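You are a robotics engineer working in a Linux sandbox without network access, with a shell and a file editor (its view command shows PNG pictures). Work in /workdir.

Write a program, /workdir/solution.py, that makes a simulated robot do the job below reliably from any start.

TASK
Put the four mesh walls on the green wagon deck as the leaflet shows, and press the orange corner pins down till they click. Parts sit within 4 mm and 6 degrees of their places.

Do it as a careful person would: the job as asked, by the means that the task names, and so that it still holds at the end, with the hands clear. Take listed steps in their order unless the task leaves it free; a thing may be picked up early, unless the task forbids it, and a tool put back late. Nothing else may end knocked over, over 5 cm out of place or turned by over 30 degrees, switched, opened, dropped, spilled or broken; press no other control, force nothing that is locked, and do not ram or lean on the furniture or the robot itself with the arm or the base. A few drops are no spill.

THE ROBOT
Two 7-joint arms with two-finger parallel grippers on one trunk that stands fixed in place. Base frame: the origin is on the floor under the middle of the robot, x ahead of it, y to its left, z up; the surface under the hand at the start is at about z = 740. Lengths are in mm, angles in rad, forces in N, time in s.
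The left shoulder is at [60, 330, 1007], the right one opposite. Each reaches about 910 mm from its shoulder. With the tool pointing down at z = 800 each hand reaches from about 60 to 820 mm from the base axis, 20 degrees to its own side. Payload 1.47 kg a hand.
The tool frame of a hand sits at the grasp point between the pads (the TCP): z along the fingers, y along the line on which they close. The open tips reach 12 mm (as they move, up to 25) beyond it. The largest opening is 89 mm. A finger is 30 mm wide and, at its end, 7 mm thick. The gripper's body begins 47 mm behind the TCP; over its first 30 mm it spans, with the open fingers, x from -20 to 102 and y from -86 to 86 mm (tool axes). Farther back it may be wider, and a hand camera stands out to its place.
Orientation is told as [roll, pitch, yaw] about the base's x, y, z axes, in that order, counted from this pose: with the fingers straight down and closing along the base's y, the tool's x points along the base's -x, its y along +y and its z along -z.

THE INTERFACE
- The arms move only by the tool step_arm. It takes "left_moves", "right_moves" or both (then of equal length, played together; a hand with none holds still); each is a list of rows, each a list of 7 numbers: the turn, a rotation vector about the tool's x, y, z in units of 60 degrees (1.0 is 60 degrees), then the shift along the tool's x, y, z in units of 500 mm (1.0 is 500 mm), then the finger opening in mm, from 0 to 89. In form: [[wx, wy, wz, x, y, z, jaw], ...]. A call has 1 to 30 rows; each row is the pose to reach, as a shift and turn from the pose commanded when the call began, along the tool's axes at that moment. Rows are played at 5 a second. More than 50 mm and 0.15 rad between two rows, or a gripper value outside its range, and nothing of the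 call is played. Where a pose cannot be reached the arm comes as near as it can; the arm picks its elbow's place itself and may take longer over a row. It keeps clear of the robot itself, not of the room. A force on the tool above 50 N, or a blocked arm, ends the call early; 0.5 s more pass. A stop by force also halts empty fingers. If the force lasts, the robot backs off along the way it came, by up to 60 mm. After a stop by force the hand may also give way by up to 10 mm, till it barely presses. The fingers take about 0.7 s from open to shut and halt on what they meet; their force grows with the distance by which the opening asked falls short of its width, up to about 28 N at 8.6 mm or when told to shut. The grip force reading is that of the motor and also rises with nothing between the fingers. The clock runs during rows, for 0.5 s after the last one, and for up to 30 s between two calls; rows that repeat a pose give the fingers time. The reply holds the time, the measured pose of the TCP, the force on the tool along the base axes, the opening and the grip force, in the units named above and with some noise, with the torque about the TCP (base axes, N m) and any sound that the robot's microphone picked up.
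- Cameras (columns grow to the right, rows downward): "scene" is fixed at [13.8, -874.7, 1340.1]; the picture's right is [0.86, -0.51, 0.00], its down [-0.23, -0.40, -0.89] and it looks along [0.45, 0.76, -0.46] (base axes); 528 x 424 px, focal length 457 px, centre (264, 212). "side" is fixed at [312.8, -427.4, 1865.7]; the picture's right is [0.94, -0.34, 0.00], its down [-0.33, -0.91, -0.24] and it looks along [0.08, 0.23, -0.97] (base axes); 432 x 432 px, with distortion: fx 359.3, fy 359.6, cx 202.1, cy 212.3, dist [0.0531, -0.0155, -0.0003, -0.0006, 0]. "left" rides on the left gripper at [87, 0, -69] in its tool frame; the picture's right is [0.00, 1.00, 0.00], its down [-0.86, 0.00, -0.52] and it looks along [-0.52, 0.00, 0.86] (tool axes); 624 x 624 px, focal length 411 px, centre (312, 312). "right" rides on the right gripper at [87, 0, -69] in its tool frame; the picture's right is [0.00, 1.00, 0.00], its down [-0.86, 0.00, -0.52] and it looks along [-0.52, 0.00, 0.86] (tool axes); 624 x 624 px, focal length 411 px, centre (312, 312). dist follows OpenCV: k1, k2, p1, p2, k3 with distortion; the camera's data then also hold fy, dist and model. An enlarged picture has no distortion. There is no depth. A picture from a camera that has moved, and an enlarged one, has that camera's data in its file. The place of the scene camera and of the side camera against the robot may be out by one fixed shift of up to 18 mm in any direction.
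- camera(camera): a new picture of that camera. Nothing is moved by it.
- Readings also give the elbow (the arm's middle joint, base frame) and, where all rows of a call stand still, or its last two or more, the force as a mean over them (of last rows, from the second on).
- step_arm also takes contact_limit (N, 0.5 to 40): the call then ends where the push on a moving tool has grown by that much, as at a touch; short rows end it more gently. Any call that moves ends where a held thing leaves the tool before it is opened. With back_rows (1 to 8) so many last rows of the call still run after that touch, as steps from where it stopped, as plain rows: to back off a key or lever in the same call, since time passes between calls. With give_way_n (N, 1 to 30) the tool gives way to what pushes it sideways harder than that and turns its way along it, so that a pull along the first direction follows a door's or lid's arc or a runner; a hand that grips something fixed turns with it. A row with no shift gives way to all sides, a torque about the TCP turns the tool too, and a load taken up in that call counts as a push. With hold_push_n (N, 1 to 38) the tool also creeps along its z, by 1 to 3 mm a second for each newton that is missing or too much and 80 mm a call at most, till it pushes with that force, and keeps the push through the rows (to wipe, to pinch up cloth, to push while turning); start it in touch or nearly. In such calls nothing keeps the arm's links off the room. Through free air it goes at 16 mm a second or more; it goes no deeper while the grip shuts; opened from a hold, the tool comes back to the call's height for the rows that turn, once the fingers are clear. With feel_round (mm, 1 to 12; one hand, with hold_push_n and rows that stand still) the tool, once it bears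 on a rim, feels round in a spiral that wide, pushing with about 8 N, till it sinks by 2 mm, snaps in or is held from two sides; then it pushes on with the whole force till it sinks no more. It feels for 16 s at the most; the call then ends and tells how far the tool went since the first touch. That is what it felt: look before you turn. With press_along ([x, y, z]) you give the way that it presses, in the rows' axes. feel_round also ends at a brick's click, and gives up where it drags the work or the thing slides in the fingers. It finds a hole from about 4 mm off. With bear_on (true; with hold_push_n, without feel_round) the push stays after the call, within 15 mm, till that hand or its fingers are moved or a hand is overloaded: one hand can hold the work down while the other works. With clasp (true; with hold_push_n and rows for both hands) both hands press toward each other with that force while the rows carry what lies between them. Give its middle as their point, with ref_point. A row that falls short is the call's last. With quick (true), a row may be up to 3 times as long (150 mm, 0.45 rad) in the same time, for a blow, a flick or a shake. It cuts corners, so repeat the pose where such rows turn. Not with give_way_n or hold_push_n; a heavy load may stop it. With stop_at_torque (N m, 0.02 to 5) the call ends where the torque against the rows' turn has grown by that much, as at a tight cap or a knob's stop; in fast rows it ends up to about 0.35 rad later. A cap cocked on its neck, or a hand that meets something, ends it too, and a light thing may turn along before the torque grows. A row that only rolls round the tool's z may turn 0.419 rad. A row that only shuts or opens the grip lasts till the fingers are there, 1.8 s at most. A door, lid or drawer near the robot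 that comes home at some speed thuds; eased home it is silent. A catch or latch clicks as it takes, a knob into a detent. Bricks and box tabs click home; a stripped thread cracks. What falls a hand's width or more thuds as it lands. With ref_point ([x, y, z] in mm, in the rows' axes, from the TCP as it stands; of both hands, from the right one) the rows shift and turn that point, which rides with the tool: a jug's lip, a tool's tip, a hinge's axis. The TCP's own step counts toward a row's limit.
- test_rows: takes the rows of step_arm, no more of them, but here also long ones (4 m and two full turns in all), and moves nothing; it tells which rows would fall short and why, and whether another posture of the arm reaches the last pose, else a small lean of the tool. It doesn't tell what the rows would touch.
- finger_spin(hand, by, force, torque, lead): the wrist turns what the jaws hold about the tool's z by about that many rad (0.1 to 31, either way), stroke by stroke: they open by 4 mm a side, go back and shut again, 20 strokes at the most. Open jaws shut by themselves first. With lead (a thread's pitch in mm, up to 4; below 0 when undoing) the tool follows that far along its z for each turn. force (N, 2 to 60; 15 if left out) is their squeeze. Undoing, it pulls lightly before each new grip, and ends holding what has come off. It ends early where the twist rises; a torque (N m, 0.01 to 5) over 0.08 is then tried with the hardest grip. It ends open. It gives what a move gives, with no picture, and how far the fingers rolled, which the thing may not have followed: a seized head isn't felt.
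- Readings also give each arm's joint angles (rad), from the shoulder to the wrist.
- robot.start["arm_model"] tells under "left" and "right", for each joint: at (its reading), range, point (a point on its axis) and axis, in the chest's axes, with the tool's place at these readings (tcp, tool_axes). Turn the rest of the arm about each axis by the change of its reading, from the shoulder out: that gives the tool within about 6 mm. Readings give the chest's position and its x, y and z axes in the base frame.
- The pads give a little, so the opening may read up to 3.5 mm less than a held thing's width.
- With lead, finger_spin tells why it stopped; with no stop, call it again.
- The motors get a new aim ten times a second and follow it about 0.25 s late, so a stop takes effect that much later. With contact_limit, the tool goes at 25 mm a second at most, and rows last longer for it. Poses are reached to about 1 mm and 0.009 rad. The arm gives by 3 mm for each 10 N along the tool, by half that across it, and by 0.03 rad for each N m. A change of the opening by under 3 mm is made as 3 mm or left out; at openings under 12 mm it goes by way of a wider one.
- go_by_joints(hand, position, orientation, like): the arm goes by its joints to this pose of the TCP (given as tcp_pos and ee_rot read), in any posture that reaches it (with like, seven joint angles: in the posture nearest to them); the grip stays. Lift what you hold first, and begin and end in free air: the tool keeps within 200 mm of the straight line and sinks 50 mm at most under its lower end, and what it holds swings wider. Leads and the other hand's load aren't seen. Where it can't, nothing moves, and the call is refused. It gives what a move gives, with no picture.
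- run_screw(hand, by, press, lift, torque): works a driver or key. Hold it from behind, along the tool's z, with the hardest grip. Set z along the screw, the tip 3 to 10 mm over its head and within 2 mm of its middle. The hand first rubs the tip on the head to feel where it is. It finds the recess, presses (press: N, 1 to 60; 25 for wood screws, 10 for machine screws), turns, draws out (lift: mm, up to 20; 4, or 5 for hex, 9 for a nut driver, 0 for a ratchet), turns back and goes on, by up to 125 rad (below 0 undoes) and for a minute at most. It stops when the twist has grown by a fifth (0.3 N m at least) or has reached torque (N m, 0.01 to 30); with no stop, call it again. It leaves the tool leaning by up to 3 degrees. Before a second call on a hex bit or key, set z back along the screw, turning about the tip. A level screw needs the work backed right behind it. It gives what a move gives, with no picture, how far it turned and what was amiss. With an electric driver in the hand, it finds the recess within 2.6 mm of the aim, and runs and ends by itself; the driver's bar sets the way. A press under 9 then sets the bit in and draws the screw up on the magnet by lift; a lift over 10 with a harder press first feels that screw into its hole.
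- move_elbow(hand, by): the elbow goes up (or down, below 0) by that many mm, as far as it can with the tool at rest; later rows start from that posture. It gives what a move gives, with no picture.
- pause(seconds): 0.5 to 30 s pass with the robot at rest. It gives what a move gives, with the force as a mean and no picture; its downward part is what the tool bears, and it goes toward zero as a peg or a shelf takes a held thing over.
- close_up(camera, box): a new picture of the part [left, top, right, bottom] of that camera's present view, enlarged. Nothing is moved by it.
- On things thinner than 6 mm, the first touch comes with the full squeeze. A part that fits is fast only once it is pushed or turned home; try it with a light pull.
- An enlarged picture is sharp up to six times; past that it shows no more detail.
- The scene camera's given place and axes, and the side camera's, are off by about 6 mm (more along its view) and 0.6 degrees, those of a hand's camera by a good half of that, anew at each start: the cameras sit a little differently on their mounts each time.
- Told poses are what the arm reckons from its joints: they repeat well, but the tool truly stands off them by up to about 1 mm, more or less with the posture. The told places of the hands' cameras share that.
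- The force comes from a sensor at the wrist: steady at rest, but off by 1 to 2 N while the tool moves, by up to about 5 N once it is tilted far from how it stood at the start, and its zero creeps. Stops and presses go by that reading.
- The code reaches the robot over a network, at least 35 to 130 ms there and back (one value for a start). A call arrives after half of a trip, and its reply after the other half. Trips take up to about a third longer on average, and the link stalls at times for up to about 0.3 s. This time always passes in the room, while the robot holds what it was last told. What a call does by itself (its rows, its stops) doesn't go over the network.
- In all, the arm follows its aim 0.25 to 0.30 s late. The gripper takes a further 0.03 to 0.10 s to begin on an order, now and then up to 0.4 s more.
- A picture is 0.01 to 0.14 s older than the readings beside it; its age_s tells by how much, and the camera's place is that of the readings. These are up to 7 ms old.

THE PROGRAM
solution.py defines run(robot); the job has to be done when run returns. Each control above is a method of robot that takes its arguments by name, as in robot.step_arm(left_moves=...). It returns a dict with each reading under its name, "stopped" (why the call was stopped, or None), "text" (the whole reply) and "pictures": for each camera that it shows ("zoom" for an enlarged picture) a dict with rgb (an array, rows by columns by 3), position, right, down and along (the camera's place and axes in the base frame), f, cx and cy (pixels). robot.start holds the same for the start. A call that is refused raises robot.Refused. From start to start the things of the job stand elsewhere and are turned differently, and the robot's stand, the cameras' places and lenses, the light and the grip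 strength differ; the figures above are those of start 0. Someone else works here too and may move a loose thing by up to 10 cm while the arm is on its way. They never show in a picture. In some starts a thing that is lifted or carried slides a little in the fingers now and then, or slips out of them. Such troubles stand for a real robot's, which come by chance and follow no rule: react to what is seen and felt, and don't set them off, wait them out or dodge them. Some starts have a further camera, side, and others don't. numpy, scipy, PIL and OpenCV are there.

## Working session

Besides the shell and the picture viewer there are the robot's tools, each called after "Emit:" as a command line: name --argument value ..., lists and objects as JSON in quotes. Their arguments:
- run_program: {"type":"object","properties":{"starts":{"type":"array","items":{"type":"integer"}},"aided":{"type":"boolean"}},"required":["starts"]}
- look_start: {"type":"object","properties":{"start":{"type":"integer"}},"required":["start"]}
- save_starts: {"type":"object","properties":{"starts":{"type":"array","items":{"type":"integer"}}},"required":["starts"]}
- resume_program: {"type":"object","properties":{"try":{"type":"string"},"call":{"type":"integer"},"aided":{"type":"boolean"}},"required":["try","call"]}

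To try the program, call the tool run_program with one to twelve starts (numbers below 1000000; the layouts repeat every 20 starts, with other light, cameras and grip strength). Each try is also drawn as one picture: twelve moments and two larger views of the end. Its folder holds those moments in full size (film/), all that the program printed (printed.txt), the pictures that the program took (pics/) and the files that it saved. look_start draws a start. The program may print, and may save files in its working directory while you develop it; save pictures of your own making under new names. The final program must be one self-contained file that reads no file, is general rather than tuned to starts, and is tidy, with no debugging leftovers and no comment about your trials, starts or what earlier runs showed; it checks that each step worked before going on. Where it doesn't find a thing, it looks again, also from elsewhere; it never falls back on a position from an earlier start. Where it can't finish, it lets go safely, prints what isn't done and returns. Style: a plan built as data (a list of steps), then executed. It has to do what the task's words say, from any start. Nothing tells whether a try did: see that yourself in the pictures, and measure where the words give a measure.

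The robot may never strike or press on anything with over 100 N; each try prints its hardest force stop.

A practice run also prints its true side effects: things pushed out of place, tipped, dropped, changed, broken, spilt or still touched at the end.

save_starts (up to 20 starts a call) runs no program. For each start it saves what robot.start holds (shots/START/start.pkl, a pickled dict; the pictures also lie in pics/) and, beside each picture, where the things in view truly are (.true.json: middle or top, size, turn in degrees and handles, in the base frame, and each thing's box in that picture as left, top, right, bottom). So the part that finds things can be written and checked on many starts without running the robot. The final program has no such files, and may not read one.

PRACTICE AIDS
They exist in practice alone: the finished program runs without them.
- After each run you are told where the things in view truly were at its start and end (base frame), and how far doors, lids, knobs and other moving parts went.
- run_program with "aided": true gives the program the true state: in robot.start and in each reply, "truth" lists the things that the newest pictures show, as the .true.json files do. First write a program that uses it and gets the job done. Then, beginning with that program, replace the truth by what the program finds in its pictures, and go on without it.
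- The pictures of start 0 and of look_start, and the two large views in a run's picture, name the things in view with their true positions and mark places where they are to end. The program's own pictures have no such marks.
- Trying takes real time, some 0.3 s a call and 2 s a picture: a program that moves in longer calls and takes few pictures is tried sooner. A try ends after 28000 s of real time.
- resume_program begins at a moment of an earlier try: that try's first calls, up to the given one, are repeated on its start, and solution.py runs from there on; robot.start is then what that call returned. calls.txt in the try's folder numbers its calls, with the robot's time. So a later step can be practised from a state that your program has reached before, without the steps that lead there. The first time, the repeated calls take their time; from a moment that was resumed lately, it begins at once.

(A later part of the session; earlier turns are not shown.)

```bash
cd /workdir && ls && cat runs/015_start14/hyst.txt | head -80
```

```text
aided1.py
col.py
collect_body.py
core.py
devtail.py
dsheet.py
kin.py
lib0.py
per.py
pics
runs
sheet.py
shots
slips.py
solution.py
start0
t1.py
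t2.py
t3.py
t4.py
v
start [-0.5  0.  -0.9] [2.  2.  0.2] [0.086, 0.115, 0.414, 1.965, -0.054, 1.073, -1.049]
yaw +2 [-0.7  0.1 -0.7] [ 2.   2.  -1.8] [0.086, 0.113, 0.414, 1.967, -0.052, 1.073, -1.049]
yaw +2 [-0.7  0.1 -0.7] [ 2.   2.  -3.8] [0.086, 0.113, 0.414, 1.967, -0.052, 1.073, -1.049]
yaw +2 [-0.7  0.1 -0.7] [2.  2.  2.2] [0.086, 0.113, 0.414, 1.967, -0.052, 1.073, -1.04]
yaw +2 [-0.7  0.1 -0.7] [2.  2.  0.2] [0.086, 0.113, 0.414, 1.967, -0.052, 1.073, -1.04]
yaw -2 [-0.7  0.1 -0.7] [2.  2.  2.2] [0.086, 0.113, 0.414, 1.967, -0.052, 1.073, -1.04]
yaw -2 [-0.7  0.1 -0.7] [2.  2.  4.2] [0.086, 0.113, 0.414, 1.967, -0.052, 1.073, -1.04]
yaw -2 [-0.7  0.1 -0.7] [ 2.   2.  -1.8] [0.086, 0.113, 0.414, 1.967, -0.052, 1.073, -1.049]
yaw +2 [-0.7  0.1 -0.7] [ 2.   2.  -3.8] [0.086, 0.113, 0.414, 1.967, -0.052, 1.073, -1.049]
yaw -2 [-0.7  0.1 -0.7] [ 2.   2.  -1.8] [0.086, 0.113, 0.414, 1.967, -0.052, 1.073, -1.049]
yaw +4 [-0.7  0.1 -0.7] [2.  2.  2.2] [0.086, 0.113, 0.412, 1.967, -0.052, 1.073, -1.04]
yaw -4 [-0.7  0.1 -0.7] [ 2.   2.  -2.8] [0.086, 0.113, 0.414, 1.967, -0.052, 1.073, -1.049]
yaw +8 [-0.7  0.1 -0.7] [ 2.   2.  -0.8] [0.086, 0.113, 0.412, 1.967, -0.052, 1.073, -1.042]
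yaw -8 [-0.7  0.2 -0.7] [ 2.   2.  -1.8] [0.086, 0.113, 0.414, 1.967, -0.052, 1.073, -1.049]
yaw +1 [-0.7  0.2 -0.7] [ 2.   2.  -2.8] [0.086, 0.113, 0.414, 1.967, -0.052, 1.073, -1.049]
yaw +1 [-0.7  0.2 -0.7] [ 2.   2.  -3.8] [0.086, 0.113, 0.414, 1.967, -0.052, 1.073, -1.049]
yaw +1 [-0.7  0.2 -0.7] [ 2.   2.  -4.8] [0.086, 0.113, 0.414, 1.967, -0.052, 1.073, -1.049]
yaw -1 [-0.7  0.2 -0.7] [ 2.   2.  -3.8] [0.086, 0.113, 0.414, 1.967, -0.052, 1.073, -1.049]
yaw -1 [-0.7  0.2 -0.7] [ 2.   2.  -2.8] [0.086, 0.113, 0.414, 1.967, -0.052, 1.073, -1.049]
yaw +0 [-0.7  0.2 -0.7] [ 2.   2.  -2.8] [0.086, 0.113, 0.414, 1.967, -0.052, 1.073, -1.049]
yaw +0 [-0.7  0.2 -0.7] [ 2.   2.  -2.8] [0.086, 0.113, 0.414, 1.967, -0.052, 1.073, -1.049]
x +0.5 [ 0.  -0.1 -0.5] [ 2.   2.  -2.8] [0.086, 0.117, 0.414, 1.962, -0.054, 1.073, -1.049]
x +0.5 [-0.5  0.  -0.6] [ 2.   2.  -2.8] [0.086, 0.117, 0.414, 1.963, -0.054, 1.073, -1.049]
x +0.5 [ 0.5  0.4 -0.7] [ 2.   2.  -2.8] [0.084, 0.12, 0.412, 1.96, -0.056, 1.075, -1.051]
x -0.5 [-0.2  0.7 -0.4] [ 2.   2.  -2.8] [0.084, 0.117, 0.412, 1.963, -0.054, 1.073, -1.051]
x -0.5 [-0.1 -0.2 -0.7] [ 2.   2.  -2.8] [0.086, 0.117, 0.414, 1.963, -0.054, 1.073, -1.049]
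x -0.5 [-0.5  0.2 -0.8] [ 2.   2.  -2.8] [0.086, 0.113, 0.414, 1.967, -0.052, 1.073, -1.051]
x +1.0 [-0.5 -0.2 -0.5] [ 2.   2.  -2.8] [0.086, 0.117, 0.412, 1.963, -0.054, 1.073, -1.049]
x -1.0 [-0.5  0.4 -0.7] [ 2.   2.  -2.8] [0.086, 0.113, 0.414, 1.967, -0.052, 1.073, -1.051]
x +2.0 [-0.1  0.5 -0.7] [ 2.   2.  -2.8] [0.086, 0.12, 0.412, 1.958, -0.056, 1.075, -1.051]
x -2.0 [-0.6  0.4 -0.5] [ 2.   2.  -2.8] [0.086, 0.113, 0.412, 1.967, -0.052, 1.073, -1.051]
x +0.0 [-0.5  0.4 -0.5] [ 2.   2.  -2.8] [0.086, 0.113, 0.412, 1.967, -0.052, 1.073, -1.051]
y +0.5 [-0.5  0.  -0.4] [ 2.   2.  -2.8] [0.086, 0.113, 0.412, 1.967, -0.052, 1.073, -1.051]
y +0.5 [-0.2  0.3 -0.5] [ 2.   2.  -2.8] [0.084, 0.113, 0.412, 1.967, -0.052, 1.073, -1.052]
y +0.5 [-0.2 -0.3 -0.6] [ 2.   2.  -2.8] [0.084, 0.113, 0.412, 1.967, -0.052, 1.073, -1.052]
y -0.5 [-0.2  0.2 -0.5] [ 2.   2.  -2.8] [0.084, 0.113, 0.412, 1.967, -0.052, 1.073, -1.052]
y -0.5 [-0.2  0.7 -0.5] [ 2.   2.  -2.8] [0.084, 0.113, 0.412, 1.967, -0.052, 1.073, -1.052]
y -0.5 [-0.6  0.4 -0.4] [ 2.   2.  -2.8] [0.086, 0.113, 0.412, 1.967, -0.052, 1.073, -1.051]
y +1.0 [-0.1  0.2 -0.7] [ 2.   2.  -2.8] [0.084, 0.113, 0.412, 1.967, -0.052, 1.073, -1.052]
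y -1.0 [-0.7  0.1 -0.5] [ 2.   2.  -2.8] [0.086, 0.113, 0.412, 1.967, -0.052, 1.073, -1.051]
y +2.0 [ 0.2  0.4 -0.6] [ 2.   2.  -2.8] [0.082, 0.113, 0.41, 1.969, -0.052, 1.073, -1.054]
y -2.0 [-0.3  0.3 -0.6] [ 2.   2.  -2.8] [0.086, 0.113, 0.412, 1.967, -0.052, 1.073, -1.051]
y +0.0 [-0.3  0.4 -0.6] [ 2.   2.  -2.8] [0.086, 0.113, 0.412, 1.967, -0.052, 1.073, -1.051]
z -5.0 [-0.3  0.4 -0.6] [ 2.   2.  -2.8] [0.086, 0.119, 0.412, 1.974, -0.056, 1.061, -1.049]
z -5.0 [-0.4  0.5 -0.3] [ 2.   2.  -2.8] [0.087, 0.124, 0.412, 1.984, -0.058, 1.047, -1.047]
z -5.0 [-0.3  0.5 -0.4] [ 2.   2.  -2.8] [0.087, 0.129, 0.41, 1.991, -0.061, 1.033, -1.044]
z -5.0 [-0.4  0.4 -0.2] [ 2.   2.  -2.8] [0.089, 0.136, 0.41, 2.0, -0.065, 1.021, -1.042]
z +5.0 [-0.2  0.4  0. ] [ 2.   2.  -2.8] [0.087, 0.129, 0.41, 1.991, -0.061, 1.033, -1.044]
z +5.0 [-0.5  0.5  0. ] [ 2.   2.  -2.8] [0.087, 0.124, 0.41, 1.984, -0.058, 1.047, -1.047]
z -5.0 [-0.2  0.3 -0.6] [ 2.   2.  -2.8] [0.089, 0.131, 0.41, 1.991, -0.061, 1.033, -1.044]
z -5.0 [-0.2  0.2 -0.5] [ 2.   2.  -2.8] [0.089, 0.136, 0.41, 1.998, -0.065, 1.021, -1.042]
x+1 long [-0.1 -0.1 -0.3] [ 2.   2.  -2.8] [0.089, 0.14, 0.41, 1.995, -0.066, 1.021, -1.042]
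wait [-0.1 -0.1 -0.3] [ 2.   2.  -2.8] [0.089, 0.14, 0.41, 1.995, -0.066, 1.021, -1.042]
```

```bash
cd /workdir && wc -l core.py && sed -n 1,420p core.py
```

```text
829 core.py
"""Stand the four mesh walls on the wagon deck and lock them with the four corner pins.

The hand cameras find the deck by its holes, the walls by their eyes and the pins by their heads.
The job is then planned as a list of steps; each step looks, acts and looks again until its part
is seen in its place. Lengths are in mm, angles in rad and forces in N; points are in the base
frame unless their name says otherwise.
"""
from dataclasses import dataclass

import cv2
import numpy as np
from scipy import ndimage
from scipy.optimize import least_squares
from scipy.signal import fftconvolve
from scipy.spatial import cKDTree
from scipy.spatial.transform import Rotation

UP = np.array([0.0, 0.0, 1.0])

# The robot
TABLE_Z = 740
SHOULDER = np.array([60.0, 330.0])
CAMERA_PLACE = np.array([87.0, 0.0, -69.0])
CAMERA_AXES = np.array([[0, 1, 0], [-0.856, 0, -0.517], [-0.517, 0, 0.856]]).T
CAMERA_FOCAL, CAMERA_SIZE = 411, 624
SHUT_TIPS = 24
PARK = np.array([380.0, 520.0, 1100.0])
EASY_POSTURE = [-0.5, -0.4, 0.0, 2.1, 0.0, 1.43, -0.5]

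# The kit. The deck's own frame lies in the middle of its top face, with y along the long sides.
DECK_ABOVE_TABLE = 32
CORNERS = [(x, y, 0) for x in (-115, 115) for y in (-200, 200)]
PEG_HOLES = [(i * x, j * y, 0) for x, y in ((115, 130), (62.5, 200)) for i in (-1, 1) for j in (-1, 1)]
HOLES = np.array(CORNERS + PEG_HOLES, float)
HOLE_RADII = [3.5] * len(CORNERS) + [4.5] * len(PEG_HOLES)
WALL_HEIGHT, BAR, PEG_LENGTH = 100, 12, 17
EYE_RADII = (5.0, 7.4)
PIN_LENGTH, HEAD_WIDTH, HEAD_HEIGHT = 134, 20, 22
HEAD_SEEN_BELOW_TOP = 7
PIN_HOME_TOP = WALL_HEIGHT + HEAD_HEIGHT


@dataclass(frozen=True)
class WallKind:
    name: str
    length: float
    eye_span: float
    eye_drop: float


SHORT_END = WallKind("short end", 210, 230, 22)
LONG_SIDE = WallKind("long side", 380, 400, 0)

# The way of working
GRIP_DEPTH = 8
CARRY_HEIGHT = 268
LOOK_HEIGHT = 320
ATTEMPTS = 5
PRESS_LIMIT = 42

# Camera stations of the left hand as (place, heading, lean); the right hand's are mirrored.
DECK_SEARCH = [((400, 30, 1170), 0, 0.45), ((400, 250, 1170), 0, 0.45), ((560, 120, 1130), 0, 0.45),
               ((420, 150, 1170), 0, 0.0)]
SURVEY_FROM_DECK = [((-20, 30, 360), 0, 0.45), ((130, 0, 320), 0, 0.0), ((40, -60, 400), -np.pi / 2, 0.0),
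                    ((150, 290, 390), 0, 0.0), ((70, 340, 400), 0, 0.45), ((60, 230, 390), np.pi / 2, 0.0),
                    ((-10, 130, 320), np.pi / 2, 0.25)]


class Trouble(Exception):
    """Something did not go as planned; the text says what."""


# ---------------------------------------------------------------- geometry

def unit(vector):
    return vector / np.linalg.norm(vector)


def turned(rotation_vector):
    return Rotation.from_rotvec(rotation_vector).as_matrix()


def level_direction(heading):
    return np.array([np.cos(heading), np.sin(heading), 0.0])


def facing(heading, lean=0.0):
    """Tool axes with the fingers down and the camera towards heading, leaning out that way."""
    return turned(heading * UP) @ np.diag([1.0, -1.0, -1.0]) @ turned([0, lean, 0])


def upright_along(line, towards):
    """Tool axes with x along a line, in the sense nearer to towards, and the fingers downward."""
    x = unit(line) * (1 if line @ towards >= 0 else -1)
    z = unit(x * x[2] - UP)
    return np.stack([x, np.cross(z, x), z], axis=1)


def level_grid(middle, half, step):
    ticks = np.arange(-half, half + step / 2, step)
    x, y = np.meshgrid(ticks, ticks, indexing="ij")
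    return middle + np.stack([x, y, 0 * x], axis=-1)


def distance(points, point):
    return np.linalg.norm(points - point, axis=-1)


def peak(values):
    return np.unravel_index(values.argmax(), values.shape)


def cross_rays(rays):
    """The point nearest to some (origin, direction) rays, and by how much the worst one misses it."""
    across = [np.eye(3) - np.outer(direction, direction) for _, direction in rays]
    point = np.linalg.lstsq(sum(across), sum(a @ ray[0] for a, ray in zip(across, rays)), rcond=None)[0]
    return point, max(np.linalg.norm(a @ (point - ray[0])) for a, ray in zip(across, rays))


@dataclass
class Deck:
    middle: np.ndarray
    yaw: float

    def point(self, on_deck):
        return self.middle + np.asarray(on_deck, float) @ turned(self.yaw * UP).T


# ---------------------------------------------------------------- pictures

class View:
    """A hand camera's picture, with the camera's pose corrected by the error of its mount."""

    def __init__(self, picture, mount):
        self.rgb = np.asarray(picture["rgb"], np.float32)
        self.told_place = np.array(picture["position"], float)
        self.told_axes = np.array([picture[axis] for axis in ("right", "down", "along")], float).T
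        self.focal = picture["f"]
        self.middle = np.array([picture["cx"], picture["cy"]]) - 0.5
        self.remount(mount)

    def remount(self, mount):
        self.place = self.told_place + self.told_axes @ mount[:3]
        self.axes = self.told_axes @ turned(mount[3:])

    def pixel(self, points):
        seen = (points - self.place) @ self.axes
        return self.middle + self.focal * seen[..., :2] / np.maximum(seen[..., 2:], 1.0)

    def ray(self, pixel):
        return unit(self.axes @ np.append((pixel - self.middle) / self.focal, 1))

    def on_level(self, pixel, z):
        ray = self.ray(pixel)
        return self.place + ray * (z - self.place[2]) / ray[2]

    def sample(self, image, grid, outside=0.0):
        """An image of this view's size, read where a two-dimensional grid of points shows in it."""
        return cv2.remap(image, self.pixel(grid).astype(np.float32), None, cv2.INTER_LINEAR,
                         borderValue=(outside,) * 3)

    def behind_open_fingers(self):
        rows, columns = np.indices(self.rgb.shape[:2])
        side, down = np.abs(columns - self.middle[0]) / self.focal, (rows - self.middle[1]) / self.focal
        return (down > 0.62) | ((down > 0.12) & (side > 0.28))


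def greenness(rgb):
    red, green, blue = np.moveaxis(rgb, -1, 0)
    return np.clip(((green - np.maximum(red, blue)) / (green + 10) - 0.02) / 0.12, 0, 1)


def orangeness(rgb):
    red, green, blue = np.moveaxis(rgb, -1, 0)
    return (red - 2 * green + blue) / (red + 20) * (red > blue + 10)


def edge_field(view, grid, step):
    """Edges on a grid as complex numbers: twice their direction, and a size that levels off at 1."""
    shade = cv2.GaussianBlur(np.log(view.sample(view.rgb, grid) + 12), (0, 0), 0.28 / step)
    slope = (np.gradient(shade, axis=0) + 1j * np.gradient(shade, axis=1)) / step
    edges = (slope ** 2).sum(axis=-1)
    return edges / (np.abs(edges) + 0.04)


def outline_match(edges, weight, normal):
    """How fully an outline, given by its weight and its normals, shows at each place."""
    kernel = weight * np.exp(-2j * np.angle(normal)) / weight.sum()
    return np.maximum(fftconvolve(edges, kernel[::-1, ::-1], "same").real, 0)


# ---------------------------------------------------------------- finding the deck

def hole_likeness(view, grid, step):
    """The green paint on a grid, and how much each cell looks like a hole with paint all round."""
    rgb = view.sample(view.rgb, grid)
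    paint = np.maximum(rgb[..., 1] - rgb[..., 0], 0)
    soft = cv2.GaussianBlur(paint, (0, 0), 1.0 / step)
    rim = np.array([np.roll(soft, np.round(7 / step * level_direction(angle)[:2]).astype(int), (0, 1))
                    for angle in np.arange(12) * np.pi / 6])
    core = cv2.GaussianBlur(paint, (0, 0), 1.8 / step)
    return paint, (rim.min(axis=0) - core) / (rim.max(axis=0) + 3)


def match_deck(view):
    """The deck whose pattern of holes shows in the view, or None."""
    best_votes, best = 6.5, None
    for z in TABLE_Z + DECK_ABOVE_TABLE + np.array([0, -25, 25]):
        grid = level_grid(view.on_level(view.middle - [0, 60], z), 450, 1.0)
        likeness = hole_likeness(view, grid, 1.0)[1]
        spots = grid[(likeness == ndimage.maximum_filter(likeness, 15)) & (likeness > 0.25)]
        if len(spots) < 7:
            continue
        tree = cKDTree(spots)
        for yaw in np.radians(np.arange(-90, 90)):
            holes = HOLES @ turned(yaw * UP).T
            middles = (spots[:, None] - holes).reshape(-1, 3)
            misses = tree.query(middles[:, None] + holes, distance_upper_bound=12)[0]
            votes = np.clip(1 - (misses / 12) ** 2, 0, 1).sum(axis=1)
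            if votes.max() > best_votes:
                best_votes, best = votes.max(), Deck(middles[votes.argmax()], yaw)
    return best


def spot_hole(view, guess, radius, reach, step=0.3):
    """The pixel of the hole near guess, or None."""
    grid = level_grid(guess, reach + 8, step)
    paint, likeness = hole_likeness(view, grid, step)
    likeness *= distance(grid, guess) < reach
    if likeness.max() < 0.25:
        return None
    middle = grid[peak(likeness)]
    for _ in range(4):
        away = distance(grid, middle)
        rim = np.median(paint[(away > radius + 1.7) & (away < radius + 3.2)])
        bare = np.clip((0.8 - paint / (rim + 0.01)) / 0.6, 0, 1) * (away < radius + 2)
        if not -2.3 < np.sqrt(bare.sum() / np.pi) * step - radius < 1.2:
            return None
        middle = np.tensordot(bare, grid, 2) / bare.sum()
    return view.pixel(middle)


def fit_deck(views, deck, mount, reach, freedom):
    """Fit the deck's pose and the camera's mount to the holes in some views.

    freedom tells how far each of the mount's six numbers and the deck's x, y, z and yaw may be off.
    Returns the deck, the mount and the number of sightings that agree with them.
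    """
    sightings = [(view, index, spot_hole(view, place, HOLE_RADII[index], reach))
                 for view in views for index, place in enumerate(deck.point(HOLES))]
    sightings = [sighting for sighting in sightings if sighting[2] is not None]

    def unpack(scaled):
        change = scaled * freedom
        return Deck(deck.middle + change[6:9], deck.yaw + change[9]), mount + change[:6]

    def misses(scaled):
        new_deck, new_mount = unpack(scaled)
        for view in views:
            view.remount(new_mount)
        holes = new_deck.point(HOLES)
        return np.array([view.pixel(holes[index]) - pixel for view, index, pixel in sightings]).reshape(-1, 2)

    scaled = least_squares(lambda s: np.append(2 * misses(s), s), np.zeros(10), loss="soft_l1").x
    return *unpack(scaled), int((distance(misses(scaled), 0) < 2).sum())


# ---------------------------------------------------------------- finding the parts

def solid_where(views, images, grid):
    """How much each point of a grid has a colour in all the views that see it."""
    seen = np.array([view.sample(image, grid, np.nan) for view, image in zip(views, images)])
    return np.nan_to_num(seen, nan=1.0).min(axis=0) * (np.isfinite(seen).sum(axis=0) >= 2)


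def colour_images(views, colour):
    return [np.where(view.behind_open_fingers(), np.nan, colour(view.rgb)).astype(np.float32) for view in views]


def near_line(points, ends, margin):
    share = np.clip((points - ends[0]) @ (ends[1] - ends[0]) / distance(*ends) ** 2, 0, 1)
    return distance(points[..., :2], (ends[0] + share[..., None] * (ends[1] - ends[0]))[..., :2]) < margin


def find_wall(views, deck, kind, known, step=2.0):
    """The rough places of the eyes of a standing wall that is none of the known ones, or None."""
    top = deck.middle + WALL_HEIGHT * UP
    grid = level_grid(top - 0.7 * BAR * UP, 600, step)
    solid = solid_where(views, colour_images(views, greenness), grid)
    unclaimed = solid * np.prod([~near_line(grid, ends, BAR) for ends in known], axis=0)
    maps, middle_cell = np.dstack([solid, unclaimed]).astype(np.float32), len(solid) // 2
    cells = np.indices(solid.shape).transpose(1, 2, 0) - middle_cell
    beyond, beside = round((kind.eye_span / 2 + 20) / step), round(25 / step)
    best_score, best = 0.55, None
    for heading in np.radians(np.arange(-90, 90, 1.5)):
        lookup = (cells @ turned(heading * UP)[:2, :2].T + middle_cell).astype(np.float32)
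        aligned = cv2.remap(maps, lookup[..., 1], lookup[..., 0], cv2.INTER_LINEAR)
        patch, strip = cv2.blur(aligned[..., 0], (5, 7)), cv2.blur(aligned[..., 1], (5, round(kind.length / step)))
        score = strip - 0.2 * sum(np.roll(patch, sense * beyond, 0) + np.roll(strip, sense * beside, 1)
                                  for sense in (-1, 1))
        if score.max() > best_score:
            middle = top + np.append((lookup[peak(score)] - middle_cell) * step, -kind.eye_drop)
            best_score = score.max()
            best = middle + np.outer([-0.5, 0.5], kind.eye_span * level_direction(heading))
    return best


def find_heads(views, deck, known, step=4.0):
    """The rough places of the orange pin heads that are none of the known ones, the plainest first."""
    images = colour_images(views, lambda rgb: np.clip((orangeness(rgb) - 0.1) / 0.1, 0, 1))
    grid = np.array([level_grid(deck.middle + height * UP, 600, step) for height in np.arange(-32, 220, step)])
    solid = ndimage.uniform_filter([solid_where(views, images, level) for level in grid], 5)
    heads = []
    while len(known + heads) < len(CORNERS):
        for head in known + heads:
            solid[:, distance(grid[0, ..., :2], head[:2]) < 1.5 * HEAD_WIDTH] = 0
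        if solid.max() < 0.35:
            break
        heads.append(grid[peak(solid)])
    return heads


def spot_eye(view, guess, reach, step=0.25):
    """The pixel of the wall's eye near guess, or None."""
    grid = level_grid(guess, reach + 12, step)
    edges = edge_field(view, grid, step)
    offset = level_grid(np.zeros(3), 11, step) @ [1, 1j, 0]
    match = np.max([outline_match(edges, sum(np.exp(-8 * (np.abs(offset) - size * radius) ** 2) / radius
                                             for radius in EYE_RADII), offset)
                    for size in np.geomspace(0.86, 1.3, 18)], axis=0)
    away = distance(grid, guess)
    best = peak((match - 0.005 * away) * (away < reach))
    if match[best] < 0.55:
        return None
    crest = np.maximum(match - 0.85 * match[best], 0) * (distance(grid, grid[best]) < 1)
    return view.pixel(np.tensordot(crest, grid, 2) / crest.sum())


def spot_head(view, guess, reach, step=0.25):
    """The pixel of the pin head near guess, or None."""
    grid = level_grid(guess, reach + HEAD_WIDTH, step)
    orange = cv2.GaussianBlur(orangeness(view.sample(view.rgb, grid)), (0, 0), 0.4 / step)
    broad = cv2.GaussianBlur(orange, (0, 0), 4 / step)
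    best = peak(np.where(distance(grid, guess) < reach, broad, -1))
    ground = np.median(orange)
    labels = ndimage.label(orange > (broad[best] + ground) / 2)[0]
    blob = ndimage.binary_fill_holes(labels == labels[best])
    if broad[best] < ground + 0.15 or not 0.5 < blob.sum() * (step / HEAD_WIDTH) ** 2 < 1.7:
        return None
    return view.pixel(grid[blob].mean(axis=0))


# ---------------------------------------------------------------- seeing what a hand holds

def held_wall_depth(view, place, axes):
    """How far a held wall's top lies beyond the grasp point, from its bar's width, or None."""
    red, green, _ = np.moveaxis(cv2.GaussianBlur(view.rgb, (0, 0), 1.5), -1, 0)
    rise = np.gradient((green - red) / (green + 40), axis=1).astype(np.float32)
    edges = rise / (np.abs(rise) + 0.015)
    depths, shifts = np.meshgrid(np.arange(-16, 26, 0.25), np.arange(-1.6, 1.7, 0.1), indexing="ij")
    match = 1.0
    for side in (-1, 1):
        lines = np.broadcast_arrays(np.linspace(45, 78, 40), shifts.reshape(-1, 1) + side * BAR / 2,
                                    depths.reshape(-1, 1) + 2)
        match *= np.maximum(-side * view.sample(edges, place + np.stack(lines, -1) @ axes.T).mean(axis=1), 0)
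    return depths.flat[match.argmax()] if match.max() > 0.2 else None


def held_pin_reach(view, place, axes):
    """How far a held pin's tip lies beyond the grasp point, from its head's lower rim, or None."""
    depths = np.arange(-5, 45, 0.2)
    front = np.stack(np.broadcast_arrays(HEAD_WIDTH / 2, np.linspace(-2, 2, 9)[:, None], depths), -1)
    orange = orangeness(view.sample(view.rgb, place + front @ axes.T).mean(axis=0))
    fall = ndimage.gaussian_filter1d(-orange, 3, order=1)
    return depths[fall.argmax()] + PIN_LENGTH - HEAD_HEIGHT + 1 if fall.max() > 0.02 else None


def spot_tip(view, guess, step=0.2):
    """The place of a hanging pin's tip near guess and level with it, or None."""
    sight = unit(guess - view.place)
    across = unit(np.cross(sight, UP))
    flat = level_grid(np.zeros(3), 24, step)
    grid = guess + flat[..., :1] * np.cross(sight, across) + flat[..., 1:2] * across
    edges = edge_field(view, grid, step)
    ahead, aside, _ = np.moveaxis(level_grid(np.zeros(3), 12, step), -1, 0)
    shape = np.abs(aside) < np.interp(-ahead, [-0.7, -0.4, 0.6, 1.9, 2.9], [0, 1, 2, 2.9, 3.05])
    shape = cv2.GaussianBlur(shape.astype(float), (0, 0), 0.25 / step)
    normal = np.gradient(shape, axis=0) + 1j * np.gradient(shape, axis=1)
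    stretches = (ahead > -2, (ahead <= -2) & (aside > 0), (ahead <= -2) & (aside < 0))
    match = np.cbrt(np.prod([outline_match(edges, stretch * np.abs(normal), normal) for stretch in stretches], 0))
    match *= distance(flat, 0) < 12
    return view.on_level(view.pixel(grid[peak(match)]), guess[2]) if match.max() > 0.55 else None


# ---------------------------------------------------------------- the hands

class Hand:
    """One arm with its gripper and camera, and the deck's pose as this arm reckons it."""

    def __init__(self, robot, name):
        self.robot, self.name = robot, name
        self.side = 1 if name == "left" else -1
        self.mirror = np.array([1, self.side, 1])
        self.mount = np.zeros(6)
        self.deck = None
        self.jaw = 89
        self.holding = False
        self.read(robot.start)

    def read(self, reply):
        self.place = np.array(reply[f"{self.name}_tcp_pos"], float)
        self.axes = Rotation.from_euler("xyz", reply[f"{self.name}_ee_rot"]).as_matrix() @ np.diag([-1, 1, -1])
        self.force = np.array(reply[f"{self.name}_ft_force"], float)
        self.width = reply[f"{self.name}_grip_width"]
        heard = [line for line in reply.get("text", "").splitlines() if "heard:" in line]
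        self.clicked = any(word in line for line in heard for word in ("snap", "click"))

    def shift(self, shift, turn=np.zeros(3), stride=40, rest=1, **options):
        """Shift and turn the tool, both told along the base's axes. Returns whether it was stopped."""
        count = int(np.clip(np.ceil(max(np.linalg.norm(shift) / stride, np.linalg.norm(turn) / 0.13)), 1, 26))
```

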